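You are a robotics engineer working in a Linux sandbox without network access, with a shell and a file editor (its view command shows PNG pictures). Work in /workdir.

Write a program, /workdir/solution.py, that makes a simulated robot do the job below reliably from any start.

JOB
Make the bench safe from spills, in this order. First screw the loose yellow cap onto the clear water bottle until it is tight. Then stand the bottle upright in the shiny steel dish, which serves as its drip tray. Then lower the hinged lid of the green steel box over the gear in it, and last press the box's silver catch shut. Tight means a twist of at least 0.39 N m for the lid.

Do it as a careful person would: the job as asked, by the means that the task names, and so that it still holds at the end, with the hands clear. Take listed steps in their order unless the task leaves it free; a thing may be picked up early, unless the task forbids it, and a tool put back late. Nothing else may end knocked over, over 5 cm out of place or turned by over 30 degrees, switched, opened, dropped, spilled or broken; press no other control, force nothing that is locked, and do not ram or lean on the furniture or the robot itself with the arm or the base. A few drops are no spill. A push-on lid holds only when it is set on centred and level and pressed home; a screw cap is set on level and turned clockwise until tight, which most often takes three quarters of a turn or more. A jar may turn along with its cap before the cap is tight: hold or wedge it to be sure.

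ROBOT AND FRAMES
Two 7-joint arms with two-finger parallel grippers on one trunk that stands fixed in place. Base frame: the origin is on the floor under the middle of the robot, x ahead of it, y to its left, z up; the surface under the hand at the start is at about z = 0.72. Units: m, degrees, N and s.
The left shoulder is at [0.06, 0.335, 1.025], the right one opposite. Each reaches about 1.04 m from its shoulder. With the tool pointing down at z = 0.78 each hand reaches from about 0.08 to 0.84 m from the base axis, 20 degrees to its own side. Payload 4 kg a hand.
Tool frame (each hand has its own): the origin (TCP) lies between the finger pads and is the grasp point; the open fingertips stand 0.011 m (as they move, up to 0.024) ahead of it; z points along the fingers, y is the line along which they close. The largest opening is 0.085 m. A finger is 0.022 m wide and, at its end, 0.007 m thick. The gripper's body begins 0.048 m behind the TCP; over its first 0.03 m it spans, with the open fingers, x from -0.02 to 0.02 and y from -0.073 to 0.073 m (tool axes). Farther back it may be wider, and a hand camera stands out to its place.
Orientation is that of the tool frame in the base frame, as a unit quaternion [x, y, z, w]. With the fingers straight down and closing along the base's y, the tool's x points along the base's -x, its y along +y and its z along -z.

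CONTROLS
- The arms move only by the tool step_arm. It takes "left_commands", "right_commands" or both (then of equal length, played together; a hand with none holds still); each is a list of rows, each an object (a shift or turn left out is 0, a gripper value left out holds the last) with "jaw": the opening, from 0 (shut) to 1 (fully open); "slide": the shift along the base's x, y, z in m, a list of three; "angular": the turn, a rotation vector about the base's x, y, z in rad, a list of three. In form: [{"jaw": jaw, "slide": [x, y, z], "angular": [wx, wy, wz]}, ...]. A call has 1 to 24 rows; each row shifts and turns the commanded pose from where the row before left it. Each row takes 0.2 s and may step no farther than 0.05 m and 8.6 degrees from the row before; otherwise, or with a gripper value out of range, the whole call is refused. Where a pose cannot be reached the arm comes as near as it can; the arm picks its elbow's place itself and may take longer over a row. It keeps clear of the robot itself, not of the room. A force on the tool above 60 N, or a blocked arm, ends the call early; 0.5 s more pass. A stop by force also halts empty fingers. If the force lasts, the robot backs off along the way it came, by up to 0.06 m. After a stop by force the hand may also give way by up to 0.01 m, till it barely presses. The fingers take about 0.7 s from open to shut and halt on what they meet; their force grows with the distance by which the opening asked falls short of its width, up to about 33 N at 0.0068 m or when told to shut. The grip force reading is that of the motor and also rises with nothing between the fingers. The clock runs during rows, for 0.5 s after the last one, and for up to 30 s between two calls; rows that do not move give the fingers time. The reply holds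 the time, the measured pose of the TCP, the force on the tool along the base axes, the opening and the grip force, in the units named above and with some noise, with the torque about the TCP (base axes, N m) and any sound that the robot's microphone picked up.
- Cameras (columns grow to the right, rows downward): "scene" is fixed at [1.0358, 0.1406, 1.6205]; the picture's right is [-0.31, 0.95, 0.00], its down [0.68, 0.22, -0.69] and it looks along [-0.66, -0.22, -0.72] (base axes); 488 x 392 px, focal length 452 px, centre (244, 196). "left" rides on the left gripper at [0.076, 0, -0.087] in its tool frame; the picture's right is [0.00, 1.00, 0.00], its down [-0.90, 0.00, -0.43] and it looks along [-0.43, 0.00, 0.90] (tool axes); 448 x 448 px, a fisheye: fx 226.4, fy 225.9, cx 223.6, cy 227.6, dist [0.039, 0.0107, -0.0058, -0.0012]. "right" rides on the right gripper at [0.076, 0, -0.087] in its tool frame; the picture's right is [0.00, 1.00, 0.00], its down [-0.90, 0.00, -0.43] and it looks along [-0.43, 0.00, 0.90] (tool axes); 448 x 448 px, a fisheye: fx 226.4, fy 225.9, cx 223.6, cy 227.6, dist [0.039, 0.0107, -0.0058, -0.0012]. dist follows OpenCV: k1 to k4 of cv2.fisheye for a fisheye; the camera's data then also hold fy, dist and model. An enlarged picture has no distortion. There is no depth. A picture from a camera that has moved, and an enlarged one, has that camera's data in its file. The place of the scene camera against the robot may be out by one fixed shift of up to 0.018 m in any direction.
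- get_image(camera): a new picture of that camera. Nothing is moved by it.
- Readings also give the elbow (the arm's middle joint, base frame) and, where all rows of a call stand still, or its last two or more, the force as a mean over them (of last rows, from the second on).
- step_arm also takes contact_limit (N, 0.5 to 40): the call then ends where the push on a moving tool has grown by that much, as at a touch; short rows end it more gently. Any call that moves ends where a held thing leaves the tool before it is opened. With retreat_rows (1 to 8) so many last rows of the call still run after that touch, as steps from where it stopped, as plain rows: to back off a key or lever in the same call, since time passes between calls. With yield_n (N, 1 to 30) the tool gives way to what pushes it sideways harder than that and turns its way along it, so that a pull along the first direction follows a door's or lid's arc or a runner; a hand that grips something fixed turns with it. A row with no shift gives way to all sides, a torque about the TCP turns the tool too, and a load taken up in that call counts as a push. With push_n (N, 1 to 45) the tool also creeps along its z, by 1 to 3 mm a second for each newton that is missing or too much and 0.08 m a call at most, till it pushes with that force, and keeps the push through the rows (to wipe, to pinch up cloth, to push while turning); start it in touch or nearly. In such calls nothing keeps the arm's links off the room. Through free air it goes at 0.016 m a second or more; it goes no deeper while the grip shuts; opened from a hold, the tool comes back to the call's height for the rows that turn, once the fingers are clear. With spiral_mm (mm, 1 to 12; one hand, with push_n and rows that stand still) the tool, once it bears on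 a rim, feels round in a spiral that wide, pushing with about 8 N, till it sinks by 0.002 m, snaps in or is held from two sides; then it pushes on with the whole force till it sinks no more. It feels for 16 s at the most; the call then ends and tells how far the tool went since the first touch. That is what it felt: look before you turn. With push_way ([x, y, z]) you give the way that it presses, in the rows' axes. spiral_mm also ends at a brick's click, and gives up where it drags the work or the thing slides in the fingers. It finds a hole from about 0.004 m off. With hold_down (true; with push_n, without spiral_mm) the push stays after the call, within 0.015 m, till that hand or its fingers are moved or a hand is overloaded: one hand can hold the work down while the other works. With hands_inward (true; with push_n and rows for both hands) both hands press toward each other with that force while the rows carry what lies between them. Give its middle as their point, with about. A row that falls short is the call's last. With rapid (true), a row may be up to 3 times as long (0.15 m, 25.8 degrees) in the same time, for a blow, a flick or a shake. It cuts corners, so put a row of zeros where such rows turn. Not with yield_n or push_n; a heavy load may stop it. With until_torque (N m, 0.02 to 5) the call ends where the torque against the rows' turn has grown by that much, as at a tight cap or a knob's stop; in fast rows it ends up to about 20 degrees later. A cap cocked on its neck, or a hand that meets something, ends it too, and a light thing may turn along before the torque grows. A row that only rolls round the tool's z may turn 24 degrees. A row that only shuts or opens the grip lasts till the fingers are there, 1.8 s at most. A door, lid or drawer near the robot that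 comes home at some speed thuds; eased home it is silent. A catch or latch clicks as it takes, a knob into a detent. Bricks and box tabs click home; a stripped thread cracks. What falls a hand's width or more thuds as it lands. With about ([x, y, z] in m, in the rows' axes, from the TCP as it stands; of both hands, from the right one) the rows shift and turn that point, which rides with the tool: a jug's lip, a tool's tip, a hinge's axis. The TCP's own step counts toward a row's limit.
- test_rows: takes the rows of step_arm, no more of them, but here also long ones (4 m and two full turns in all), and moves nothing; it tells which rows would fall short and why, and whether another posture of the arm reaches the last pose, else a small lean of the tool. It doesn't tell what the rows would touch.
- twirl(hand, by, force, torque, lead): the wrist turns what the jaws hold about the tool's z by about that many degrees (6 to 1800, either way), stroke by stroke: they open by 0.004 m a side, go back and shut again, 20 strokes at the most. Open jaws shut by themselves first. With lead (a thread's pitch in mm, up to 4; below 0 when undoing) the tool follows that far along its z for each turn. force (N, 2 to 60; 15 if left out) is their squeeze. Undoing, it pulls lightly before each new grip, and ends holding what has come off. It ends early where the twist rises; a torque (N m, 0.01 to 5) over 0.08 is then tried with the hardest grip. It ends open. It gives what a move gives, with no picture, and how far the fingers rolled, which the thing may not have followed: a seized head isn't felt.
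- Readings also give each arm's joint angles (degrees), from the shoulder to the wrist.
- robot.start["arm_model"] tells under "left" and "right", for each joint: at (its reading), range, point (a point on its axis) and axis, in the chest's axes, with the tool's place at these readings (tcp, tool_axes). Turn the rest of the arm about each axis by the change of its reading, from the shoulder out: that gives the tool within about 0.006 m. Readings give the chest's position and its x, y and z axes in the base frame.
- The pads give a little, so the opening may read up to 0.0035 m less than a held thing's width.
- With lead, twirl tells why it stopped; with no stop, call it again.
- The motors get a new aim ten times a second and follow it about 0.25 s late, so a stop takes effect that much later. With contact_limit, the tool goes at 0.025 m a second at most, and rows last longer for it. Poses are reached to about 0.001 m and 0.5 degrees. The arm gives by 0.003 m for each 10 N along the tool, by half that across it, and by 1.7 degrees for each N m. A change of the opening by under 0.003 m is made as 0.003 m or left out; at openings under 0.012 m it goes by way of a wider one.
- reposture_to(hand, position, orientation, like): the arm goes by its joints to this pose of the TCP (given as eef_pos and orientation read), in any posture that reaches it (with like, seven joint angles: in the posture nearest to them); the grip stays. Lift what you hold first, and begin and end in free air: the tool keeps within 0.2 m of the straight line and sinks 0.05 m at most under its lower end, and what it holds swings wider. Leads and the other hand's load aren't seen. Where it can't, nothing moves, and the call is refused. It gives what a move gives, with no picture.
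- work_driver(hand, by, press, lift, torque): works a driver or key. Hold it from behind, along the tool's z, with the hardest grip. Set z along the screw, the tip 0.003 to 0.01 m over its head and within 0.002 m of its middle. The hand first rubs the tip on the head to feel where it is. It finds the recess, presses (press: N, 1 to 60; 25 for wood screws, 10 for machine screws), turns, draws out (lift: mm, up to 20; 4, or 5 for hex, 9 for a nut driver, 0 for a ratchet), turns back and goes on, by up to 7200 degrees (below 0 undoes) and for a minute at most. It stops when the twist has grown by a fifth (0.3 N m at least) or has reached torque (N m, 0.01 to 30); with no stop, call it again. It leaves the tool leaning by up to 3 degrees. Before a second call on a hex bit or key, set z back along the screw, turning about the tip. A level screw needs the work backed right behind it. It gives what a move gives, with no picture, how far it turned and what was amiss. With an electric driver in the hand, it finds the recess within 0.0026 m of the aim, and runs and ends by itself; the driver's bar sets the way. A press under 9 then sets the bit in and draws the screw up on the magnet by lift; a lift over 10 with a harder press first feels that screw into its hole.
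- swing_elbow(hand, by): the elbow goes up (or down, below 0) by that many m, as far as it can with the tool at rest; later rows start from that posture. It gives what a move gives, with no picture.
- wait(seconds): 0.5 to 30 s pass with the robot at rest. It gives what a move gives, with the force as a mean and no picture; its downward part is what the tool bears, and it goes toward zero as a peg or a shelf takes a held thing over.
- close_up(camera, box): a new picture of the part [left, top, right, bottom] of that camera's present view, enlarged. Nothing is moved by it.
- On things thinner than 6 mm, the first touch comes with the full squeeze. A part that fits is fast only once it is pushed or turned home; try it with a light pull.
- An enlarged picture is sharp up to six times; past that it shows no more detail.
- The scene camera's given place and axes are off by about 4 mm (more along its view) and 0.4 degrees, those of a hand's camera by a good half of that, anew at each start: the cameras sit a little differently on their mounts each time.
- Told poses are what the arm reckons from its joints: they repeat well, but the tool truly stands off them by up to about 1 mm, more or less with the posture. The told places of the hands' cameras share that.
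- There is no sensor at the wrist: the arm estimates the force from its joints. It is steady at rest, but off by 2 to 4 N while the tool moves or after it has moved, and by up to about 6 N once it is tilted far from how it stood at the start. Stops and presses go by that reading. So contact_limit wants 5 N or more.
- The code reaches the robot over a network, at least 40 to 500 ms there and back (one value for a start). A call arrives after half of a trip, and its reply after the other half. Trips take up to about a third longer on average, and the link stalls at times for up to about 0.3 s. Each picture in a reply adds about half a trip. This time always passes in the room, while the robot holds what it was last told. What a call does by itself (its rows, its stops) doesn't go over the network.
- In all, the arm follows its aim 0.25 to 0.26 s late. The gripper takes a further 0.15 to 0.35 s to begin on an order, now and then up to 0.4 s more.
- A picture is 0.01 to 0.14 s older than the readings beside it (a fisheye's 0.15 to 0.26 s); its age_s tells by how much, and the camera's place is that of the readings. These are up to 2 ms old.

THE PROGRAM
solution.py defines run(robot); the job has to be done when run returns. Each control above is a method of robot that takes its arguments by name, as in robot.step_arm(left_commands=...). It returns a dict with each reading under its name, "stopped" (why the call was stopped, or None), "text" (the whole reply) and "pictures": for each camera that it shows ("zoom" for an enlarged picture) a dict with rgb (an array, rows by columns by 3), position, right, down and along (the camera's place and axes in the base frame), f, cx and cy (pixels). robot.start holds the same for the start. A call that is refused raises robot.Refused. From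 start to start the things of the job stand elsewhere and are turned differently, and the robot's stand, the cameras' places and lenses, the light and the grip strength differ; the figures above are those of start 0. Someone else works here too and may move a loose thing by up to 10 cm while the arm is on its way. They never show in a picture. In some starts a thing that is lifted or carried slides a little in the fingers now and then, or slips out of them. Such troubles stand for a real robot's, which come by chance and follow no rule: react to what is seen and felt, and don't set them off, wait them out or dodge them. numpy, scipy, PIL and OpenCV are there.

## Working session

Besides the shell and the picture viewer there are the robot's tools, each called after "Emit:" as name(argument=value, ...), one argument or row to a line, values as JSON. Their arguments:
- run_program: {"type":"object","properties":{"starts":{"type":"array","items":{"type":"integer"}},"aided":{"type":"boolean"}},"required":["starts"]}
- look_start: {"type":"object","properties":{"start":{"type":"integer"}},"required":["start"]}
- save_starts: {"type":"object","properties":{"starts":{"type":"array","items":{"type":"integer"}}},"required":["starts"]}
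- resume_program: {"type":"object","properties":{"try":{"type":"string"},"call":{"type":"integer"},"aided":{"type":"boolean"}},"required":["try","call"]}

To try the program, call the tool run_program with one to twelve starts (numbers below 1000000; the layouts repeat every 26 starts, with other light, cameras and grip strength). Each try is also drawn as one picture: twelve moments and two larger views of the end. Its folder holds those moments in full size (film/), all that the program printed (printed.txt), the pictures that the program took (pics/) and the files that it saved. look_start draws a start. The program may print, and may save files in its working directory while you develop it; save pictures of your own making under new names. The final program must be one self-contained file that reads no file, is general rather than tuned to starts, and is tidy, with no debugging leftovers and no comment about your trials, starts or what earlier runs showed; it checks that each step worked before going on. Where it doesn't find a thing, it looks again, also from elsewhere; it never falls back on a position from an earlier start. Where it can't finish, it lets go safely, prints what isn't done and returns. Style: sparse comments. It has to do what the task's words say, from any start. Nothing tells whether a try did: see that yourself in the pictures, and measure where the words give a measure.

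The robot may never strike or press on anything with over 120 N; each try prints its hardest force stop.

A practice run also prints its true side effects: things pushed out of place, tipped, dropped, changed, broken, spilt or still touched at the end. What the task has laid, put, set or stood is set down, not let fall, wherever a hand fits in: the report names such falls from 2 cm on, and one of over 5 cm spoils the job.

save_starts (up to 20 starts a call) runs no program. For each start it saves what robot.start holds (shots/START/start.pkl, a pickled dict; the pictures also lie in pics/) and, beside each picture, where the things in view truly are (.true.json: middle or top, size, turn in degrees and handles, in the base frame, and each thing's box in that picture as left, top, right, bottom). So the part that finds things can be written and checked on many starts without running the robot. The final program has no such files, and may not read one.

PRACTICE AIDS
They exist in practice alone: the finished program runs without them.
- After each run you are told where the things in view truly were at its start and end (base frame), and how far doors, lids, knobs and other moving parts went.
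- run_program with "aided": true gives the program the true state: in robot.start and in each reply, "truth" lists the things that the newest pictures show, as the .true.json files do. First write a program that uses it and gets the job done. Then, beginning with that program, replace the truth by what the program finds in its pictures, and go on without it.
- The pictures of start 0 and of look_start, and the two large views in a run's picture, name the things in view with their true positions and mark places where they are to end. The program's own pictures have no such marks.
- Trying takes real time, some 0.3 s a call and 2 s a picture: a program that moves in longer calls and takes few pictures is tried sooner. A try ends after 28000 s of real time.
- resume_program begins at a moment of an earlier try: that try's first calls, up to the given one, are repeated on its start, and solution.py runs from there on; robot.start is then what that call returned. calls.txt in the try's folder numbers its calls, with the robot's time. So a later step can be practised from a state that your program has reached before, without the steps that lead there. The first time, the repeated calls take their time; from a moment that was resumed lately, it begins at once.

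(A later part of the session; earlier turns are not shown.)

Emit:
run_program(
  starts=[123,136,137,138,139,140,141,142,143,144,145,146],
)

```text
start 123: the program ran to its end; ended at 840 s after 701 calls; force stops 0; side effects: water bottle tipped; water bottle was dropped, not set down; water bottle/cap was dropped, not set down; picture: runs/030_start123/film.png
truly, at the start (base frame, m): water bottle middle [0.59, -0.191, 0.826], turned -90.0 degrees; steel parts dish middle [0.56, -0.327, 0.741], turned 83.0 degrees; battery box lid middle [0.546, 0.251, 0.87], turned to 105.0 degrees (shut 0.0, open 105.0); battery box catch middle [0.353, 0.246, 0.799], turned to 90.0 degrees (shut 0.0, open 90.0); lid middle [0.42, 0.0, 0.726], turned -90.0 degrees
truly, at the end (base frame, m): water bottle middle [0.363, -0.138, 0.751], turned -56.0 degrees; steel parts dish middle [0.56, -0.327, 0.741], turned 83.0 degrees; battery box lid middle [0.546, 0.251, 0.87], turned to 105.0 degrees (shut 0.0, open 105.0); battery box catch middle [0.353, 0.246, 0.799], turned to 90.0 degrees (shut 0.0, open 90.0); grey wash bowl middle [0.763, -0.385, 0.747], turned -90.0 degrees; hex key middle [0.6, -0.48, 0.722], turned 0.0 degrees; green steel battery box middle [0.434, 0.25, 0.757], turned -90.0 degrees; power bank middle [0.442, 0.19, 0.731], turned -90.0 degrees; red spare stub antenna middle [0.823, -0.155, 0.729], turned 169.0 degrees; orange right-hand propeller middle [0.899, -0.363, 0.728], turned -90.0 degrees; cross screwdriver middle [0.655, -0.58, 0.735], turned -92.0 degrees; black dual charger middle [0.438, 0.3, 0.739], turned -90.0 degrees
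truly, parts that move: battery box lid turns from 0 (shut) to 105 (open) degrees: 105 at the start, 105 to 105 on the way, 105 at the end; battery box catch turns from 0 (shut) to 90 (open) degrees: 90 at the start, 90 to 90 on the way, 90 at the end; dual charger current roller turns from 0 (shut) to 360 (open) degrees: -0 at the start, -0 to -0 on the way, -0 at the end; dual charger start key slides from 0 (shut) to 2 (open) mm: -0 at the start, -0 to -0 on the way, -0 at the end; dual charger store key slides from 0 (shut) to 2 (open) mm: -0 at the start, -0 to -0 on the way, -0 at the end; dual charger power inlet slides from 0 (shut) to 0 (open) mm: -0 at the start, -0 to -0 on the way, -0 at the end
Trying to stand the bottle in the dish: the right hand was stopped in row 9 (right hand): the held thing left the tool; the commanded pose is now the measured one
Trying to stand the bottle in the dish: cannot find the bottle or the cap
Trying to stand the bottle in the dish: cannot find the bottle
Trying to stand the bottle in the dish: cannot find the bottle
Trying to stand the bottle in the dish: cannot find the bottle
Trying to stand the bottle in the dish: cannot find the bottle or the cap
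Trying to stand the bottle in the dish: cannot find the bottle or the cap
Trying to stand the bottle in the dish: cannot find the bottle or the cap
Trying to stand the bottle in the dish: cannot find the bottle
Trying to stand the bottle in the dish: cannot find the bottle or the cap
Trying to stand the bottle in the dish: cannot find the bottle
Trying to stand the bottle in the dish: cannot find the bottle
Not done: stand the bottle in the dish; lower the box's lid; press the catch shut

start 136: the program ran to its end; ended at 321 s after 188 calls; force stops 0; side effects: none; picture: runs/030_start136/film.png
truly, at the start (base frame, m): water bottle middle [0.751, -0.117, 0.826], turned 138.0 degrees; steel parts dish middle [0.57, -0.314, 0.741], turned -58.0 degrees; battery box lid middle [0.646, 0.251, 0.87], turned to 105.0 degrees (shut 0.0, open 105.0); battery box catch middle [0.453, 0.246, 0.799], turned to 90.0 degrees (shut 0.0, open 90.0); kitchen scale tare button middle [0.394, -0.655, 0.739], slid to -0.0 (shut 0.0, open 0.002); kitchen scale middle [0.48, -0.6, 0.729], turned -90.0 degrees; pliers middle [0.667, -0.632, 0.728], turned -85.0 degrees; hex key middle [0.7, -0.48, 0.722], turned 0.0 degrees
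truly, at the end (base frame, m): water bottle middle [0.572, -0.312, 0.84], turned 160.0 degrees; steel parts dish middle [0.57, -0.314, 0.741], turned -58.0 degrees; battery box lid middle [0.539, 0.251, 0.792], turned to -0.0 degrees (shut 0.0, open 105.0); battery box catch middle [0.458, 0.25, 0.799], turned to -0.0 degrees (shut 0.0, open 90.0); lid middle [0.572, -0.312, 0.944], turned -4.0 degrees; green steel battery box middle [0.535, 0.25, 0.757], turned -90.0 degrees; hex key middle [0.7, -0.48, 0.722], turned 0.0 degrees; kitchen scale middle [0.48, -0.6, 0.729], turned -90.0 degrees; blue flight battery middle [0.701, 0.228, 0.733], turned 3.0 degrees; sponge middle [0.685, 0.35, 0.736]; pliers middle [0.667, -0.632, 0.728], turned -85.0 degrees; green flight battery middle [0.701, 0.162, 0.733], turned -2.0 degrees; cross screwdriver middle [0.755, -0.58, 0.735], turned -92.0 degrees; mug middle [0.685, 0.46, 0.767], turned 30.0 degrees; orange flight battery middle [0.701, 0.098, 0.733], turned 1.0 degrees; grey wash bowl middle [0.863, -0.385, 0.747], turned -90.0 degrees
truly, parts that move: battery box lid turns from 0 (shut) to 105 (open) degrees: 105 at the start, -0 to 105 on the way, -0 at the end; battery box catch turns from 0 (shut) to 90 (open) degrees: 90 at the start, -0 to 90 on the way, -0 at the end; kitchen scale tare button slides from 0 (shut) to 2 (open) mm: -0 at the start, -0 to -0 on the way, -0 at the end; dual charger current roller turns from 0 (shut) to 360 (open) degrees: -0 at the start, -0 to -0 on the way, -0 at the end; battery checker socket slides from 0 (shut) to 0 (open) mm: -0 at the start, -0 to -0 on the way, -0 at the end; dual charger power inlet slides from 0 (shut) to 0 (open) mm: -0 at the start, -0 to -0 on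 the way, -0 at the end; dual charger store key slides from 0 (shut) to 2 (open) mm: -0 at the start, -0 to -0 on the way, -0 at the end; dual charger start key slides from 0 (shut) to 2 (open) mm: -0 at the start, -0 to -0 on the way, -0 at the end
Done: the bottle is capped and in its dish, the box is shut and latched.

start 137: the program ran to its end; ended at 243 s after 167 calls; force stops 0; side effects: none; picture: runs/030_start137/film.png
truly, at the start (base frame, m): water bottle middle [0.557, -0.086, 0.826], turned -86.0 degrees; steel parts dish middle [0.429, -0.244, 0.741], turned -42.0 degrees; battery box lid middle [0.596, 0.251, 0.87], turned to 105.0 degrees (shut 0.0, open 105.0); battery box catch middle [0.403, 0.246, 0.799], turned to 90.0 degrees (shut 0.0, open 90.0); black dual charger middle [0.488, 0.3, 0.739], turned -90.0 degrees; green steel battery box middle [0.484, 0.25, 0.757], turned -90.0 degrees; power bank middle [0.492, 0.19, 0.731], turned -90.0 degrees; mug middle [0.635, 0.46, 0.767], turned 30.0 degrees; sponge middle [0.635, 0.35, 0.736]; blue flight battery middle [0.651, 0.228, 0.733], turned 3.0 degrees; lid middle [0.47, 0.0, 0.726], turned -90.0 degrees
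truly, at the end (base frame, m): water bottle middle [0.428, -0.238, 0.84], turned -64.0 degrees; steel parts dish middle [0.429, -0.244, 0.741], turned -42.0 degrees; battery box lid middle [0.49, 0.252, 0.792], turned to -0.0 degrees (shut 0.0, open 105.0); battery box catch middle [0.409, 0.252, 0.799], turned to -0.0 degrees (shut 0.0, open 90.0); lid middle [0.428, -0.238, 0.944], turned 10.0 degrees; green steel battery box middle [0.485, 0.251, 0.757], turned -91.0 degrees; blue flight battery middle [0.651, 0.228, 0.733], turned 3.0 degrees; sponge middle [0.635, 0.35, 0.736]; green flight battery middle [0.651, 0.162, 0.733], turned -2.0 degrees; hex key middle [0.65, -0.48, 0.722], turned 0.0 degrees; mug middle [0.635, 0.46, 0.767], turned 30.0 degrees; kitchen scale middle [0.43, -0.6, 0.729], turned -90.0 degrees; orange flight battery middle [0.651, 0.098, 0.733], turned 1.0 degrees; purple flight battery middle [0.651, 0.032, 0.733], turned -4.0 degrees
truly, parts that move: battery box lid turns from 0 (shut) to 105 (open) degrees: 105 at the start, -0 to 105 on the way, -0 at the end; battery box catch turns from 0 (shut) to 90 (open) degrees: 90 at the start, -0 to 90 on the way, -0 at the end; dual charger current roller turns from 0 (shut) to 360 (open) degrees: -0 at the start, -0 to -0 on the way, -0 at the end; dual charger start key slides from 0 (shut) to 2 (open) mm: -0 at the start, -0 to -0 on the way, -0 at the end; dual charger store key slides from 0 (shut) to 2 (open) mm: -0 at the start, -0 to -0 on the way, -0 at the end; kitchen scale tare button slides from 0 (shut) to 2 (open) mm: -0 at the start, -0 to -0 on the way, -0 at the end; power station switch turns from -18 (shut) to 18 (open) degrees: -18 at the start, -18 to -18 on the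 way, -18 at the end
Done: the bottle is capped and in its dish, the box is shut and latched.

start 138: the program ran to its end; ended at 325 s after 179 calls; force stops 0; side effects: none; picture: runs/030_start138/film.png
truly, at the start (base frame, m): water bottle middle [0.419, -0.081, 0.826], turned -63.0 degrees; steel parts dish middle [0.736, -0.2, 0.741], turned -115.0 degrees; battery box lid middle [0.596, 0.251, 0.87], turned to 105.0 degrees (shut 0.0, open 105.0); battery box catch middle [0.403, 0.246, 0.799], turned to 90.0 degrees (shut 0.0, open 90.0); lid middle [0.47, 0.0, 0.726], turned -90.0 degrees
truly, at the end (base frame, m): water bottle middle [0.737, -0.2, 0.84], turned -137.0 degrees; steel parts dish middle [0.736, -0.2, 0.741], turned -115.0 degrees; battery box lid middle [0.489, 0.252, 0.792], turned to -0.0 degrees (shut 0.0, open 105.0); battery box catch middle [0.407, 0.252, 0.799], turned to -0.0 degrees (shut 0.0, open 90.0); lid middle [0.737, -0.2, 0.944], turned -46.0 degrees; green steel battery box middle [0.484, 0.251, 0.757], turned -90.0 degrees; grey wash bowl middle [0.813, -0.385, 0.747], turned -90.0 degrees; hex key middle [0.65, -0.48, 0.722], turned 0.0 degrees; blue flight battery middle [0.651, 0.228, 0.733], turned 3.0 degrees; sponge middle [0.635, 0.35, 0.736]; red spare stub antenna middle [0.873, -0.155, 0.729], turned 169.0 degrees; green flight battery middle [0.651, 0.162, 0.733], turned -2.0 degrees; mug middle [0.635, 0.46, 0.767], turned 30.0 degrees; orange flight battery middle [0.651, 0.098, 0.733], turned 1.0 degrees; cross screwdriver middle [0.705, -0.58, 0.735], turned -92.0 degrees; pink left-hand push-on propeller middle [0.925, -0.16, 0.725], turned -90.0 degrees
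truly, parts that move: battery box lid turns from 0 (shut) to 105 (open) degrees: 105 at the start, -0 to 105 on the way, -0 at the end; battery box catch turns from 0 (shut) to 90 (open) degrees: 90 at the start, -0 to 90 on the way, -0 at the end; dual charger current roller turns from 0 (shut) to 360 (open) degrees: -0 at the start, -0 to -0 on the way, -0 at the end; dual charger start key slides from 0 (shut) to 2 (open) mm: -0 at the start, -0 to -0 on the way, -0 at the end; dual charger store key slides from 0 (shut) to 2 (open) mm: -0 at the start, -0 to -0 on the way, -0 at the end; dual charger right socket slides from 0 (shut) to 0 (open) mm: -0 at the start, -0 to -0 on the way, -0 at the end; battery checker socket slides from 0 (shut) to 0 (open) mm: -0 at the start, -0 to -0 on the way, -0 at the end; power station switch turns from -18 (shut) to 18 (open) degrees: -18 at the start, -18 to -18 on the way, -18 at the end
Done: the bottle is capped and in its dish, the box is shut and latched.

start 139: the program ran to its end; ended at 278 s after 176 calls; force stops 0; side effects: none; picture: runs/030_start139/film.png
truly, at the start (base frame, m): water bottle middle [0.683, -0.015, 0.826], turned -68.0 degrees; steel parts dish middle [0.466, -0.253, 0.741], turned 174.0 degrees; battery box lid middle [0.596, 0.301, 0.87], turned to 105.0 degrees (shut 0.0, open 105.0); battery box catch middle [0.403, 0.296, 0.799], turned to 90.0 degrees (shut 0.0, open 90.0); green steel battery box middle [0.484, 0.3, 0.757], turned -90.0 degrees; black dual charger middle [0.488, 0.35, 0.739], turned -90.0 degrees; lid middle [0.47, 0.05, 0.726], turned -90.0 degrees; power bank middle [0.492, 0.24, 0.731], turned -90.0 degrees
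truly, at the end (base frame, m): water bottle middle [0.471, -0.255, 0.84], turned -32.0 degrees; steel parts dish middle [0.466, -0.253, 0.741], turned 174.0 degrees; battery box lid middle [0.489, 0.302, 0.792], turned to -0.0 degrees (shut 0.0, open 105.0); battery box catch middle [0.408, 0.301, 0.799], turned to -0.0 degrees (shut 0.0, open 90.0); lid middle [0.471, -0.255, 0.944], turned 39.0 degrees; green steel battery box middle [0.485, 0.3, 0.757], turned -90.0 degrees; blue flight battery middle [0.651, 0.278, 0.733], turned 3.0 degrees; sponge middle [0.635, 0.4, 0.736]; green flight battery middle [0.651, 0.212, 0.733], turned -2.0 degrees; mug middle [0.635, 0.51, 0.767], turned 30.0 degrees; orange flight battery middle [0.651, 0.148, 0.733], turned 1.0 degrees; grey wash bowl middle [0.813, -0.335, 0.747], turned -90.0 degrees
truly, parts that move: battery box lid turns from 0 (shut) to 105 (open) degrees: 105 at the start, -0 to 105 on the way, -0 at the end; battery box catch turns from 0 (shut) to 90 (open) degrees: 90 at the start, -0 to 90 on the way, -0 at the end; dual charger current roller turns from 0 (shut) to 360 (open) degrees: -0 at the start, -0 to -0 on the way, -0 at the end; dual charger start key slides from 0 (shut) to 2 (open) mm: -0 at the start, -0 to -0 on the way, -0 at the end; dual charger store key slides from 0 (shut) to 2 (open) mm: -0 at the start, -0 to -0 on the way, -0 at the end; dual charger power inlet slides from 0 (shut) to 0 (open) mm: -0 at the start, -0 to -0 on the way, -0 at the end; battery checker socket slides from 0 (shut) to 0 (open) mm: -0 at the start, -0 to -0 on the way, -0 at the end; kitchen scale tare button slides from 0 (shut) to 2 (open) mm: -0 at the start, -0 to -0 on the way, -0 at the end
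Done: the bottle is capped and in its dish, the box is shut and latched.

start 140: the program ran to its end; ended at 280 s after 180 calls; force stops 0; side effects: none; picture: runs/030_start140/film.png
truly, at the start (base frame, m): water bottle middle [0.563, -0.283, 0.826], turned 44.0 degrees; steel parts dish middle [0.803, -0.193, 0.741], turned 93.0 degrees; battery box lid middle [0.646, 0.251, 0.87], turned to 105.0 degrees (shut 0.0, open 105.0); battery box catch middle [0.453, 0.246, 0.799], turned to 90.0 degrees (shut 0.0, open 90.0); green steel battery box middle [0.534, 0.25, 0.757], turned -90.0 degrees; black dual charger middle [0.538, 0.3, 0.739], turned -90.0 degrees; power bank middle [0.542, 0.19, 0.731], turned -90.0 degrees
truly, at the end (base frame, m): water bottle middle [0.808, -0.187, 0.84], turned 9.0 degrees; steel parts dish middle [0.803, -0.193, 0.741], turned 93.0 degrees; battery box lid middle [0.538, 0.251, 0.792], turned to -0.0 degrees (shut 0.0, open 105.0); battery box catch middle [0.457, 0.25, 0.799], turned to -0.0 degrees (shut 0.0, open 90.0); lid middle [0.808, -0.187, 0.944], turned -85.0 degrees; green steel battery box middle [0.534, 0.25, 0.757], turned -90.0 degrees; grey wash bowl middle [0.863, -0.385, 0.747], turned -90.0 degrees; blue flight battery middle [0.701, 0.228, 0.733], turned 3.0 degrees; hex key middle [0.7, -0.48, 0.722], turned 0.0 degrees; sponge middle [0.685, 0.35, 0.736]; green flight battery middle [0.701, 0.162, 0.733], turned -2.0 degrees; mug middle [0.685, 0.46, 0.767], turned 30.0 degrees; orange flight battery middle [0.701, 0.098, 0.733], turned 1.0 degrees; red spare stub antenna middle [0.923, -0.155, 0.729], turned 169.0 degrees; purple flight battery middle [0.701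, 0.032, 0.733], turned -4.0 degrees; cross screwdriver middle [0.755, -0.58, 0.735], turned -92.0 degrees
truly, parts that move: battery box lid turns from 0 (shut) to 105 (open) degrees: 105 at the start, -0 to 105 on the way, -0 at the end; battery box catch turns from 0 (shut) to 90 (open) degrees: 90 at the start, -0 to 90 on the way, -0 at the end; dual charger current roller turns from 0 (shut) to 360 (open) degrees: -0 at the start, -0 to -0 on the way, -0 at the end; kitchen scale tare button slides from 0 (shut) to 2 (open) mm: -0 at the start, -0 to -0 on the way, -0 at the end; dual charger start key slides from 0 (shut) to 2 (open) mm: -0 at the start, -0 to -0 on the way, -0 at the end; dual charger store key slides from 0 (shut) to 2 (open) mm: -0 at the start, -0 to -0 on the way, -0 at the end; dual charger right socket slides from 0 (shut) to 0 (open) mm: -0 at the start, -0 to -0 on the way, -0 at the end; battery checker socket slides from 0 (shut) to 0 (open) mm: -0 at the start, -0 to -0 on the way, -0 at the end
Done: the bottle is capped and in its dish, the box is shut and latched.

start 141: the program ran to its end; ended at 333 s after 179 calls; force stops 0; side effects: none; picture: runs/030_start141/film.png
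truly, at the start (base frame, m): water bottle middle [0.457, -0.216, 0.826], turned -178.0 degrees; steel parts dish middle [0.677, -0.333, 0.741], turned -110.0 degrees; battery box lid middle [0.646, 0.251, 0.87], turned to 105.0 degrees (shut 0.0, open 105.0); battery box catch middle [0.453, 0.246, 0.799], turned to 90.0 degrees (shut 0.0, open 90.0); lid middle [0.52, 0.0, 0.726], turned -90.0 degrees
truly, at the end (base frame, m): water bottle middle [0.68, -0.331, 0.84], turned 127.0 degrees; steel parts dish middle [0.677, -0.333, 0.741], turned -110.0 degrees; battery box lid middle [0.538, 0.251, 0.792], turned to -0.0 degrees (shut 0.0, open 105.0); battery box catch middle [0.457, 0.25, 0.799], turned to 0.1 degrees (shut 0.0, open 90.0); lid middle [0.68, -0.331, 0.944], turned -62.0 degrees; green steel battery box middle [0.534, 0.25, 0.757], turned -90.0 degrees; hex key middle [0.7, -0.48, 0.722], turned 0.0 degrees; cross screwdriver middle [0.755, -0.58, 0.735], turned -92.0 degrees; pliers middle [0.667, -0.632, 0.728], turned -85.0 degrees; grey wash bowl middle [0.863, -0.385, 0.747], turned -90.0 degrees; blue flight battery middle [0.701, 0.228, 0.733], turned 3.0 degrees; kitchen scale middle [0.48, -0.6, 0.729], turned -90.0 degrees; sponge middle [0.685, 0.35, 0.736]; green flight battery middle [0.701, 0.162, 0.733], turned -2.0 degrees; nut driver middle [0.8, -0.585, 0.735], turned -87.0 degrees; mug middle [0.685, 0.46, 0.767], turned 30.0 degrees
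truly, parts that move: battery box lid turns from 0 (shut) to 105 (open) degrees: 105 at the start, -0 to 105 on the way, -0 at the end; battery box catch turns from 0 (shut) to 90 (open) degrees: 90 at the start, 0.1 to 90 on the way, 0.1 at the end; dual charger current roller turns from 0 (shut) to 360 (open) degrees: -0 at the start, -0 to -0 on the way, -0 at the end; kitchen scale tare button slides from 0 (shut) to 2 (open) mm: -0 at the start, -0 to -0 on the way, -0 at the end; power station switch turns from -18 (shut) to 18 (open) degrees: -18 at the start, -18 to -18 on the way, -18 at the end
Done: the bottle is capped and in its dish, the box is shut and latched.

start 142: the program ran to its end; ended at 310 s after 166 calls; force stops 0; side effects: none; picture: runs/030_start142/film.png
truly, at the start (base frame, m): water bottle middle [0.481, -0.151, 0.826], turned -3.0 degrees; steel parts dish middle [0.545, -0.306, 0.741], turned -61.0 degrees; battery box lid middle [0.596, 0.251, 0.87], turned to 105.0 degrees (shut 0.0, open 105.0); battery box catch middle [0.403, 0.246, 0.799], turned to 90.0 degrees (shut 0.0, open 90.0); green steel battery box middle [0.484, 0.25, 0.757], turned -90.0 degrees; black dual charger middle [0.488, 0.3, 0.739], turned -90.0 degrees; lid middle [0.47, 0.0, 0.726], turned -90.0 degrees; power bank middle [0.492, 0.19, 0.731], turned -90.0 degrees
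truly, at the end (base frame, m): water bottle middle [0.546, -0.303, 0.84], turned -25.0 degrees; steel parts dish middle [0.545, -0.306, 0.741], turned -61.0 degrees; battery box lid middle [0.488, 0.251, 0.792], turned to -0.0 degrees (shut 0.0, open 105.0); battery box catch middle [0.407, 0.25, 0.799], turned to 0.9 degrees (shut 0.0, open 90.0); lid middle [0.546, -0.303, 0.944], turned -12.0 degrees; green steel battery box middle [0.484, 0.25, 0.757], turned -90.0 degrees; hex key middle [0.65, -0.48, 0.722], turned 0.0 degrees; kitchen scale middle [0.43, -0.6, 0.729], turned -90.0 degrees; blue flight battery middle [0.651, 0.228, 0.733], turned 3.0 degrees; sponge middle [0.635, 0.35, 0.736]; green flight battery middle [0.651, 0.162, 0.733], turned -2.0 degrees; mug middle [0.635, 0.46, 0.767], turned 30.0 degrees; grey wash bowl middle [0.813, -0.385, 0.747], turned -90.0 degrees; orange flight battery middle [0.651, 0.098, 0.733], turned 1.0 degrees; kitchen scale tare button middle [0.344, -0.655, 0.739], slid to -0.0 (shut 0.0, open 0.002); purple flight battery middle [0.651, 0.032, 0.733], turned -4.0 degrees
truly, parts that move: battery box lid turns from 0 (shut) to 105 (open) degrees: 105 at the start, -0 to 105 on the way, -0 at the end; battery box catch turns from 0 (shut) to 90 (open) degrees: 90 at the start, 0.9 to 90 on the way, 0.9 at the end; dual charger current roller turns from 0 (shut) to 360 (open) degrees: -0 at the start, -0 to -0 on the way, -0 at the end; dual charger start key slides from 0 (shut) to 2 (open) mm: -0 at the start, -0 to -0 on the way, -0 at the end; dual charger store key slides from 0 (shut) to 2 (open) mm: -0 at the start, -0 to -0 on the way, -0 at the end; dual charger right socket slides from 0 (shut) to 0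 (open) mm: -0 at the start, -0 to -0 on the way, -0 at the end; kitchen scale tare button slides from 0 (shut) to 2 (open) mm: -0 at the start, -0 to -0 on the way, -0 at the end; power station switch turns from -18 (shut) to 18 (open) degrees: -18 at the start, -18 to -18 on the way, -18 at the end
Done: the bottle is capped and in its dish, the box is shut and latched.

start 143: the program ran to its end; ended at 318 s after 178 calls; force stops 0; side effects: none; picture: runs/030_start143/film.png
truly, at the start (base frame, m): water bottle middle [0.756, -0.148, 0.826], turned 115.0 degrees; steel parts dish middle [0.523, -0.307, 0.741], turned 165.0 degrees; battery box lid middle [0.646, 0.301, 0.87], turned to 105.0 degrees (shut 0.0, open 105.0); battery box catch middle [0.453, 0.296, 0.799], turned to 90.0 degrees (shut 0.0, open 90.0); green steel battery box middle [0.534, 0.3, 0.757], turned -90.0 degrees; black dual charger middle [0.538, 0.35, 0.739], turned -90.0 degrees; power bank middle [0.542, 0.24, 0.731], turned -90.0 degrees; kitchen scale tare button middle [0.394, -0.605, 0.739], slid to -0.0 (shut 0.0, open 0.002); kitchen scale middle [0.48, -0.55, 0.729], turned -90.0 degrees; blue flight battery middle [0.701, 0.278, 0.733], turned 3.0 degrees
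truly, at the end (base frame, m): water bottle middle [0.522, -0.303, 0.84], turned 151.0 degrees; steel parts dish middle [0.523, -0.307, 0.741], turned 165.0 degrees; battery box lid middle [0.539, 0.302, 0.792], turned to -0.0 degrees (shut 0.0, open 105.0); battery box catch middle [0.458, 0.302, 0.799], turned to -0.0 degrees (shut 0.0, open 90.0); lid middle [0.522, -0.303, 0.944], turned 2.0 degrees; green steel battery box middle [0.534, 0.301, 0.757], turned -90.0 degrees; kitchen scale middle [0.48, -0.55, 0.729], turned -90.0 degrees; hex key middle [0.7, -0.43, 0.722], turned 0.0 degrees; blue flight battery middle [0.701, 0.278, 0.733], turned 3.0 degrees; sponge middle [0.685, 0.4, 0.736]; green flight battery middle [0.701, 0.212, 0.733], turned -2.0 degrees; cross screwdriver middle [0.755, -0.53, 0.735], turned -92.0 degrees; mug middle [0.685, 0.51, 0.767], turned 30.0 degrees; orange flight battery middle [0.701, 0.148, 0.733], turned 1.0 degrees; nut driver middle [0.8, -0.535, 0.735], turned -87.0 degrees
truly, parts that move: battery box lid turns from 0 (shut) to 105 (open) degrees: 105 at the start, -0 to 105 on the way, -0 at the end; battery box catch turns from 0 (shut) to 90 (open) degrees: 90 at the start, -0 to 90 on the way, -0 at the end; kitchen scale tare button slides from 0 (shut) to 2 (open) mm: -0 at the start, -0 to -0 on the way, -0 at the end; dual charger current roller turns from 0 (shut) to 360 (open) degrees: -0 at the start, -0 to -0 on the way, -0 at the end; dual charger store key slides from 0 (shut) to 2 (open) mm: -0 at the start, -0 to -0 on the way, -0 at the end; dual charger start key slides from 0 (shut) to 2 (open) mm: -0 at the start, -0 to -0 on the way, -0 at the end; dual charger right socket slides from 0 (shut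) to 0 (open) mm: -0 at the start, -0 to -0 on the way, -0 at the end; power station switch turns from -18 (shut) to 18 (open) degrees: -18 at the start, -18 to -18 on the way, -18 at the end
Done: the bottle is capped and in its dish, the box is shut and latched.

start 144: the program ran to its end; ended at 251 s after 174 calls; force stops 0; side effects: none; picture: runs/030_start144/film.png
truly, at the start (base frame, m): water bottle middle [0.645, -0.125, 0.826], turned 162.0 degrees; steel parts dish middle [0.475, -0.301, 0.741], turned -132.0 degrees; battery box lid middle [0.646, 0.251, 0.87], turned to 105.0 degrees (shut 0.0, open 105.0); battery box catch middle [0.453, 0.246, 0.799], turned to 90.0 degrees (shut 0.0, open 90.0); lid middle [0.52, 0.0, 0.726], turned -90.0 degrees; purple flight battery middle [0.701, 0.032, 0.733], turned -4.0 degrees
truly, at the end (base frame, m): water bottle middle [0.476, -0.298, 0.84], turned -173.0 degrees; steel parts dish middle [0.475, -0.301, 0.741], turned -132.0 degrees; battery box lid middle [0.538, 0.251, 0.792], turned to -0.0 degrees (shut 0.0, open 105.0); battery box catch middle [0.457, 0.25, 0.799], turned to -0.0 degrees (shut 0.0, open 90.0); lid middle [0.476, -0.298, 0.944], turned 19.0 degrees; green steel battery box middle [0.534, 0.25, 0.757], turned -90.0 degrees; blue flight battery middle [0.701, 0.228, 0.733], turned 3.0 degrees; sponge middle [0.685, 0.35, 0.736]; green flight battery middle [0.701, 0.162, 0.733], turned -2.0 degrees; mug middle [0.685, 0.46, 0.767], turned 30.0 degrees; orange flight battery middle [0.701, 0.098, 0.733], turned 1.0 degrees; purple flight battery middle [0.701, 0.032, 0.733], turned -4.0 degrees
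truly, parts that move: battery box lid turns from 0 (shut) to 105 (open) degrees: 105 at the start, -0 to 105 on the way, -0 at the end; battery box catch turns from 0 (shut) to 90 (open) degrees: 90 at the start, -0 to 90 on the way, -0 at the end; dual charger current roller turns from 0 (shut) to 360 (open) degrees: -0 at the start, -0 to -0 on the way, -0 at the end; dual charger store key slides from 0 (shut) to 2 (open) mm: -0 at the start, -0 to -0 on the way, -0 at the end; dual charger start key slides from 0 (shut) to 2 (open) mm: -0 at the start, -0 to -0 on the way, -0 at the end; dual charger right socket slides from 0 (shut) to 0 (open) mm: -0 at the start, -0 to -0 on the way, -0 at the end; dual charger left socket slides from 0 (shut) to 0 (open) mm: -0 at the start, -0 to -0 on the way, -0 at the end; battery checker socket slides from 0 (shut) to 0 (open) mm: -0 at the start, -0 to -0 on the way, -0 at the end
Done: the bottle is capped and in its dish, the box is shut and latched.

start 145: the program ran to its end; ended at 1938 s after 1084 calls; force stops 0; side effects: none; picture: runs/030_start145/film.png
truly, at the start (base frame, m): water bottle middle [0.433, -0.159, 0.826], turned -67.0 degrees; steel parts dish middle [0.648, -0.12, 0.741], turned 90.0 degrees; battery box lid middle [0.546, 0.301, 0.87], turned to 105.0 degrees (shut 0.0, open 105.0); battery box catch middle [0.353, 0.296, 0.799], turned to 90.0 degrees (shut 0.0, open 90.0); green steel battery box middle [0.434, 0.3, 0.757], turned -90.0 degrees; black dual charger middle [0.438, 0.35, 0.739], turned -90.0 degrees; power bank middle [0.442, 0.24, 0.731], turned -90.0 degrees; blue flight battery middle [0.601, 0.278, 0.733], turned 3.0 degrees; green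 flight battery middle [0.601, 0.212, 0.733], turned -2.0 degrees; mug middle [0.585, 0.51, 0.767], turned 30.0 degrees; orange flight battery middle [0.601, 0.148, 0.733], turned 1.0 degrees; green battery lead middle [0.674, 0.216, 0.728]
truly, at the end (base frame, m): water bottle middle [0.432, -0.157, 0.826], turned -73.0 degrees; steel parts dish middle [0.648, -0.12, 0.741], turned 90.0 degrees; battery box lid middle [0.546, 0.301, 0.87], turned to 105.0 degrees (shut 0.0, open 105.0); lid middle [0.288, -0.18, 0.726], turned -45.0 degrees; hex key middle [0.6, -0.43, 0.722], turned 0.0 degrees
truly, parts that move: battery box lid turns from 0 (shut) to 105 (open) degrees: 105 at the start, 105 to 105 on the way, 105 at the end; battery box catch turns from 0 (shut) to 90 (open) degrees: 90 at the start, 90 to 90 on the way, 90 at the end; dual charger current roller turns from 0 (shut) to 360 (open) degrees: -0 at the start, -0 to -0 on the way, -0 at the end; dual charger start key slides from 0 (shut) to 2 (open) mm: -0 at the start, -0 to -0 on the way, -0 at the end; dual charger store key slides from 0 (shut) to 2 (open) mm: -0 at the start, -0 to -0 on the way, -0 at the end; kitchen scale tare button slides from 0 (shut) to 2 (open) mm: -0 at the start, -0 to -0 on the way, -0 at the end; dual charger power inlet slides from 0 (shut) to 0 (open) mm: -0 at the start, -0 to -0 on the way, -0 at the end
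Trying to screw the cap on: the left hand was stopped in row 11 (left hand): the held thing left the tool; the commanded pose is now the measured one
Trying to screw the cap on: the left hand cannot reach [ 0.282 -0.18   1.   ]
Trying to screw the cap on: the left hand cannot reach [ 0.282 -0.183  0.781]
Trying to screw the cap on: the left hand cannot reach [ 0.281 -0.182  0.781]
Trying to screw the cap on: the left hand cannot reach [ 0.282 -0.183  0.781]
Trying to screw the cap on: the left hand cannot reach [ 0.282 -0.183  0.781]
Trying to screw the cap on: the left hand cannot reach [ 0.281 -0.181  0.781]
Trying to screw the cap on: the left hand cannot reach [ 0.284 -0.178  1.   ]
Trying to screw the cap on: the left hand cannot reach [ 0.283 -0.179  0.781]
Trying to screw the cap on: the left hand cannot reach [ 0.283 -0.179  0.781]
Trying to screw the cap on: the fingers missed the cap
Trying to screw the cap on: the left hand cannot reach [ 0.284 -0.178  1.   ]
Not done: screw the cap on; stand the bottle in the dish; lower the box's lid; press the catch shut

start 146: the program ran to its end; ended at 320 s after 179 calls; force stops 0; side effects: none; picture: runs/030_start146/film.png
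truly, at the start (base frame, m): water bottle middle [0.662, -0.094, 0.826], turned -92.0 degrees; steel parts dish middle [0.576, -0.271, 0.741], turned 65.0 degrees; battery box lid middle [0.546, 0.301, 0.87], turned to 105.0 degrees (shut 0.0, open 105.0); battery box catch middle [0.353, 0.296, 0.799], turned to 90.0 degrees (shut 0.0, open 90.0); mug middle [0.585, 0.51, 0.767], turned 30.0 degrees; kitchen scale middle [0.38, -0.55, 0.729], turned -90.0 degrees; pliers middle [0.567, -0.582, 0.728], turned -85.0 degrees; dual charger current roller middle [0.452, 0.312, 0.754], turned to -0.0 degrees (shut 0.0, open 360.0); sponge middle [0.585, 0.4, 0.736]; black dual charger middle [0.438, 0.35, 0.739], turned -90.0 degrees; kitchen scale tare button middle [0.294, -0.605, 0.739], slid to -0.0 (shut 0.0, open 0.002); green steel battery box middle [0.434, 0.3, 0.757], turned -90.0 degrees; cross screwdriver middle [0.655, -0.53, 0.735], turned -92.0 degrees; hex key middle [0.6, -0.43, 0.722], turned 0.0 degrees; blue flight battery middle [0.601, 0.278, 0.733], turned 3.0 degrees; nut driver middle [0.7, -0.535, 0.735], turned -87.0 degrees
truly, at the end (base frame, m): water bottle middle [0.576, -0.271, 0.84], turned -87.0 degrees; steel parts dish middle [0.576, -0.271, 0.741], turned 65.0 degrees; battery box lid middle [0.438, 0.302, 0.792], turned to -0.0 degrees (shut 0.0, open 105.0); battery box catch middle [0.357, 0.301, 0.799], turned to -0.0 degrees (shut 0.0, open 90.0); lid middle [0.576, -0.271, 0.944], turned -6.0 degrees; green steel battery box middle [0.434, 0.301, 0.757], turned -90.0 degrees; hex key middle [0.6, -0.43, 0.722], turned 0.0 degrees; cross screwdriver middle [0.655, -0.53, 0.735], turned -92.0 degrees; grey wash bowl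 middle [0.763, -0.335, 0.747], turned -90.0 degrees; pliers middle [0.567, -0.582, 0.728], turned -85.0 degrees; nut driver middle [0.7, -0.535, 0.735], turned -87.0 degrees; blue flight battery middle [0.601, 0.278, 0.733], turned 3.0 degrees; sponge middle [0.585, 0.4, 0.736]; green flight battery middle [0.601, 0.212, 0.733], turned -2.0 degrees; kitchen scale middle [0.38, -0.55, 0.729], turned -90.0 degrees; mug middle [0.585, 0.51, 0.767], turned 30.0 degrees
truly, parts that move: battery box lid turns from 0 (shut) to 105 (open) degrees: 105 at the start, -0 to 105 on the way, -0 at the end; battery box catch turns from 0 (shut) to 90 (open) degrees: 90 at the start, -0 to 90 on the way, -0 at the end; dual charger current roller turns from 0 (shut) to 360 (open) degrees: -0 at the start, -0 to -0 on the way, -0 at the end; kitchen scale tare button slides from 0 (shut) to 2 (open) mm: -0 at the start, -0 to -0 on the way, -0 at the end; power station switch turns from -18 (shut) to 18 (open) degrees: -18 at the start, -18 to -18 on the way, -18 at the end; dual charger start key slides from 0 (shut) to 2 (open) mm: -0 at the start, -0 to -0 on the way, -0 at the end; dual charger store key slides from 0 (shut) to 2 (open) mm: -0 at the start, -0 to -0 on the way, -0 at the end; battery checker socket slides from 0 (shut) to 0 (open) mm: -0 at the start, -0 to -0 on the way, -0 at the end
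Done: the bottle is capped and in its dish, the box is shut and latched.
```

```bash
cd /workdir; grep -n -B14 -A8 "held thing left" runs/030_start123/dev.txt | cut -c1-250 | head -50; echo; grep -n -B8 -A30 "held thing left" runs/030_start145/dev.txt | cut -c1-230 | head -70
```

```text
69-CALL 94 seat_cap step_arm left t 124.4 [0.509, -0.1012, 0.9504] w 0.0316 F [-1.1, -0.8, 2.0] j [43, 48, -3, 51, 2, 81, 90] EXTRA ["stopped in row 9 (left hand): the force on the tool changed by as much as was asked; the commanded pose now lies on 
70-CALL 95 seat_cap step_arm left t 125.8 [0.509, -0.1013, 0.9504] w 0.0476 F [0.1, -1.4, 0.4] j [43, 48, -3, 51, 2, 81, 90] 
71-FIT tighten/cap_on_neck 52 yellow [ 0.5089 -0.1008  0.9323] d [-0.5  0.4 -0.7] rot [0. 0. 0.] q 1.00
72-CALL 98 tighten step_arm left t 127.8 [0.51, -0.1017, 0.9513] w 0.0476 F [-0.3, -1.5, 0.5] j [43, 48, -3, 50, 2, 82, 90] 
73-CALL 99 tighten step_arm left t 128.8 [0.5096, -0.1005, 0.9526] w 0.0476 F [-0.4, -1.0, 0.3] j [43, 48, -3, 51, 2, 82, 90] 
74-CALL 100 tighten step_arm left t 130.0 [0.5093, -0.1013, 0.951] w 0.0476 F [-0.4, -0.9, 0.5] j [42, 48, -3, 50, 2, 82, 90] 
75-CALL 101 tighten twirl left t 169.3 [0.5106, -0.1019, 0.9486] w 0.0472 F [-1.1, -0.9, 1.7] j [46, 49, 6, 50, -4, 82, 7] EXTRA ['fingers rolled: 261.0', 'strokes: 4', 'stopped: the twist at the wrist rose to the torque asked for']
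76-CALL 102 tighten step_arm left t 170.4 [0.5106, -0.1019, 0.9485] w 0.0472 F [-1.1, -0.9, 1.6] j [46, 49, 6, 50, -4, 82, 7] 
77-CALL 103 tighten step_arm left t 173.4 [0.5098, -0.1004, 0.9521] w 0.0472 F [0.5, -0.6, 0.2] j [38, 49, -13, 50, 10, 82, 86] 
78-FIT tighten/cap_on_neck 54 yellow [ 0.5092 -0.1006  0.9287] d [-0.2  0.5 -1.3] rot [0. 0. 0.] q 1.00
79-CALL 106 tighten step_arm left t 175.9 [0.5098, -0.1004, 0.9522] w 0.0853 F [0.4, -0.5, 0.3] j [38, 49, -13, 50, 10, 82, 86] 
80-CALL 107 tighten step_arm left t 177.6 [0.5094, -0.1008, 1.0797] w 0.0853 F [-1.5, -0.5, 0.6] j [41, 50, -13, 22, 10, 107, 89] 
81-CALL 108 stand_in_dish step_arm left t 180.7 [0.4993, 0.0004, 1.1599] w 0.0853 F [-0.1, 0.3, 0.9] j [26, 25, -26, 57, 17, 87, 155] 
82-SEAT 0/-0/0/0.94 56 [ 0.5097 -0.1004  0.7199] tilt 0.1
83:CALL 111 carry_bottle step_arm right t 184.6 [0.5097, -0.1002, 0.9011] w 0.0332 F [1.7, -2.9, -3.7] j [-22, 53, -30, 94, -42, 59, -50] EXTRA ['stopped in row 9 (right hand): the held thing left the tool; the commanded pose is now the measured one'
84:PRINT Trying to stand the bottle in the dish: the right hand was stopped in row 9 (right hand): the held thing left the tool; the commanded pose is now the measured one
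85-CALL 112 free_left step_arm left t 185.6 [0.4994, 0.0004, 1.1599] w 0.0853 F [0.0, 0.3, 1.0] j [26, 25, -26, 57, 17, 87, 155] 
86-CALL 113 free_right step_arm right t 188.1 [0.5093, -0.0993, 0.8915] w 0.0335 F [1.5, 1.0, -3.0] j [-22, 54, -30, 95, -43, 58, -48] EXTRA ["stopped in row 8 (right hand): the force on the tool changed by as much as was asked; the commanded pose no
87-CALL 114 release_bottle step_arm right t 189.5 [0.5095, -0.0999, 0.8909] w 0.0684 F [3.2, 0.3, -1.2] j [-22, 54, -30, 95, -43, 58, -48] 
88-CALL 115 release_bottle step_arm right t 190.9 [0.5096, -0.0999, 0.8911] w 0.0853 F [2.0, 0.0, -1.1] j [-22, 54, -30, 95, -42, 59, -49] 
89-CALL 116 free_right step_arm right t 191.9 [0.5096, -0.0999, 0.8911] w 0.0853 F [2.1, 0.0, -1.1] j [-22, 54, -30, 95, -42, 59, -49] 
90-CALL 117 back_off_bottle step_arm right t 194.0 [0.5285, -0.1995, 0.9309] w 0.0853 F [1.5, 0.0, -6.7] j [-29, 51, -26, 86, -37, 74, -51] 
91-CALL 118 free_right step_arm right t 195.6 [0.5285, -0.1988, 1.0795] w 0.0853 F [0.7, -1.4, -7.6] j [-30, 40, -28, 78, -40, 88, -65] 
92-CALL 119 survey/to_lookout reposture_to right t 207.8 [0.5205, -0.3798, 1.1197] w 0.0853 F [1.4, -0.4, -1.2] j [-6, 14, -2, 78, 4, 79, 158] EXTRA ['heard: thud, thud']

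36-FIT pick_cap/look_at_cap/measure_cap 25 yellow [0.4185 0.0492 0.7264] d [-0.3 -0.6 -0.1] rot [0. 0. 0.] q 1.00
37-CALL 50 pick_cap/look_at_cap step_arm left t 75.1 [0.4182, 0.049, 0.7702] w 0.0524 F [-1.0, 0.2, 0.8] j [35, 42, -5, 104, 6, 34, 92] 
38-FIT pick_cap/look_at_cap/measure_cap 27 yellow [0.4187 0.0491 0.7262] d [ 0.2 -0.1 -0.3] rot [0. 0. 0.] q 1.00
39-CALL 53 pick_cap step_arm left t 76.9 [0.4183, 0.0492, 0.765] w 0.0524 F [-1.0, -0.5, 1.4] j [35, 42, -4, 104, 5, 34, 92] 
40-CALL 54 pick_cap step_arm left t 81.0 [0.4186, 0.0487, 0.74] w 0.0524 F [0.6, -0.6, 1.0] j [35, 45, -4, 105, 6, 30, 92] EXTRA ["stopped in row 17 (left hand): the force on the tool changed by as much as was asked; the commanded
41-CALL 55 pick_cap step_arm left t 82.2 [0.4187, 0.0486, 0.7441] w 0.0524 F [0.8, -0.6, -0.3] j [35, 45, -5, 105, 6, 31, 92] 
42-CALL 56 pick_cap/shut_on_cap step_arm left t 84.3 [0.4187, 0.0489, 0.7438] w 0.0312 F [0.3, 0.3, 0.0] j [35, 45, -4, 105, 6, 31, 91] 
43-FIT pick_cap/cap_in_hand 29 yellow [0.4189 0.0495 0.7249] d [ 0.2  0.6 -0.9] rot [ 0.  -1.5  0. ] q 0.78
44:CALL 59 pick_cap step_arm left t 88.0 [0.4186, 0.0487, 0.9574] w 0.0 F [0.2, 0.0, -0.1] j [33, 25, -7, 92, 3, 63, 94] EXTRA ['heard: thud', 'stopped in row 11 (left hand): the held thing left the tool; the commanded pose is now
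45:PRINT Trying to screw the cap on: the left hand was stopped in row 11 (left hand): the held thing left the tool; the commanded pose is now the measured one
46-CALL 60 free_left step_arm left t 89.6 [0.4186, 0.0487, 0.9574] w 0.0472 F [0.4, 0.3, 0.3] j [33, 25, -7, 92, 3, 64, 94] 
47-CALL 61 free_left step_arm left t 91.3 [0.4186, 0.0493, 1.0173] w 0.0472 F [0.1, 0.7, -0.9] j [32, 22, -8, 85, 3, 74, 94] 
48-CALL 62 free_left step_arm left t 93.3 [0.4182, 0.0491, 1.0798] w 0.0472 F [0.4, -0.2, -0.4] j [36, 20, -8, 76, 8, 84, 91] 
49-CALL 63 free_left step_arm left t 94.8 [0.4186, 0.05, 1.0795] w 0.0853 F [-0.1, -0.2, -0.3] j [36, 20, -8, 76, 8, 84, 91] 
50-CALL 64 release_bottle step_arm right t 96.2 [0.4315, -0.1622, 0.8356] w 0.0676 F [-1.4, 0.8, -1.7] j [-24, 60, -26, 94, -28, 68, -39] 
51-CALL 65 release_bottle step_arm right t 97.6 [0.4316, -0.1622, 0.8356] w 0.0853 F [-1.3, 0.7, -1.6] j [-24, 60, -26, 94, -28, 68, -39] 
52-CALL 66 free_right step_arm right t 98.6 [0.4316, -0.1622, 0.8356] w 0.0853 F [-1.4, 0.8, -1.6] j [-24, 60, -26, 94, -28, 68, -39] 
53-CALL 67 back_off_bottle step_arm right t 100.6 [0.4782, -0.2509, 0.8755] w 0.0853 F [-1.2, 0.9, -1.7] j [-29, 59, -23, 80, -25, 85, -42] 
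54-CALL 68 free_right step_arm right t 102.7 [0.4784, -0.2502, 1.0803] w 0.0853 F [-0.5, 0.5, -2.5] j [-30, 43, -27, 70, -31, 105, -57] 
55-CALL 69 survey/to_lookout reposture_to right t 114.4 [0.5196, -0.3798, 1.1199] w 0.0853 F [0.7, 0.3, 0.0] j [-8, 14, -5, 78, 5, 79, 158] 
56-CALL 70 survey/to_lookout reposture_to left t 118.6 [0.4798, 0.2497, 1.1203] w 0.0853 F [-0.2, -0.7, -0.2] j [10, 9, -4, 84, 5, 78, 155] 
57-CALL 71 survey step_arm left t 119.6 [0.4805, 0.2508, 1.1191] w 0.0853 F [0.1, -0.2, -0.2] j [10, 9, -4, 84, 4, 78, 156] 
58-FIT survey/search_bottle/measure_bottle/measure_top 31 yellow [0.6446 0.0533 0.9202] d [2.6 3.3 0.7] rot [0. 0. 0.] q 0.07
59-FIT survey/search_cap/measure_cap 32 yellow [ 0.3081 -0.048   0.7427] d [ 2.1  8.  16.2] rot [0. 0. 0.] q 0.78
60-FIT survey/search_cap/measure_cap 32 yellow [ 0.3117 -0.0492  0.7371] d [4.  1.  1.1] rot [-24.9   0.   -0. ] q 0.34
61-FIT survey/search_cap/measure_cap 32 yellow [ 0.3094 -0.048   0.737 ] d [1.7 2.2 1. ] rot [-17.4  -0.   -0. ] q 0.36
62-FIT survey/search_cap/measure_cap 32 yellow [ 0.3082 -0.0469  0.7367] d [0.5 3.3 0.7] rot [-8.1  0.   0. ] q 0.49
63-FIT survey/search_cap/measure_cap 32 yellow [ 0.3077 -0.047   0.7373] d [-0.   3.2  1.3] rot [ 9.8 -0.  -0. ] q 0.32
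64-FIT survey/search_cap/measure_cap 32 yellow [ 0.3068 -0.047   0.7376] d [-0.9  3.2  1.6] rot [14.  0.  0.] q 0.42
65-FIT survey/search_cap/measure_cap 32 yellow [ 0.3056 -0.0468  0.7375] d [-2.1  3.4  1.5] rot [28.7  0.   0. ] q 0.33
66-FIT survey/search_cap/measure_cap 33 yellow [0.6171 0.144  0.7252] d [-2.9  2.  -1.3] rot [0. 0. 0.] q 0.17
67-FIT survey/search_cap/measure_cap 33 yellow [0.6108 0.1437 0.7357] d [-4.5 -0.1 -0.3] rot [-11.8   0.    0. ] q 0.49
68-FIT survey/search_cap/measure_cap 33 yellow [0.611  0.1436 0.7355] d [-4.3 -0.2 -0.5] rot [17.6  0.   0. ] q 0.51
69-FIT survey/search_cap/measure_cap 33 yellow [0.6111 0.1435 0.7352] d [-4.2 -0.3 -0.8] rot [46.9  0.   0. ] q 0.49
70-FIT survey/search_cap/measure_cap 33 yellow [0.6128 0.1402 0.7361] d [-2.5 -3.6  0.1] rot [14.6  0.   0. ] q 0.29
71-FIT survey/search_cap/measure_cap 33 yellow [0.6144 0.1487 0.7353] d [-0.9  4.9 -0.7] rot [11.2  0.  -0. ] q 0.28
72-FIT survey/search_cap/measure_cap 33 yellow [0.6105 0.1443 0.7354] d [-4.8  0.5 -0.6] rot [-21.8   0.   -0. ] q 0.35
73-FIT survey/search_cap/measure_cap 34 yellow [0.7895 0.3121 0.7235] d [-4.5  2.1 -3. ] rot [0. 0. 0.] q 0.19
74-FIT survey/search_cap/measure_cap 34 yellow [0.7791 0.3067 0.7345] d [-6.7 -1.7 -1.5] rot [-17.8   0.    0. ] q 0.06
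75-FIT survey/search_cap/measure_cap 34 yellow [0.7905 0.3125 0.7372] d [4.8 4.1 1.2] rot [2. 0. 0.] q 0.17
```

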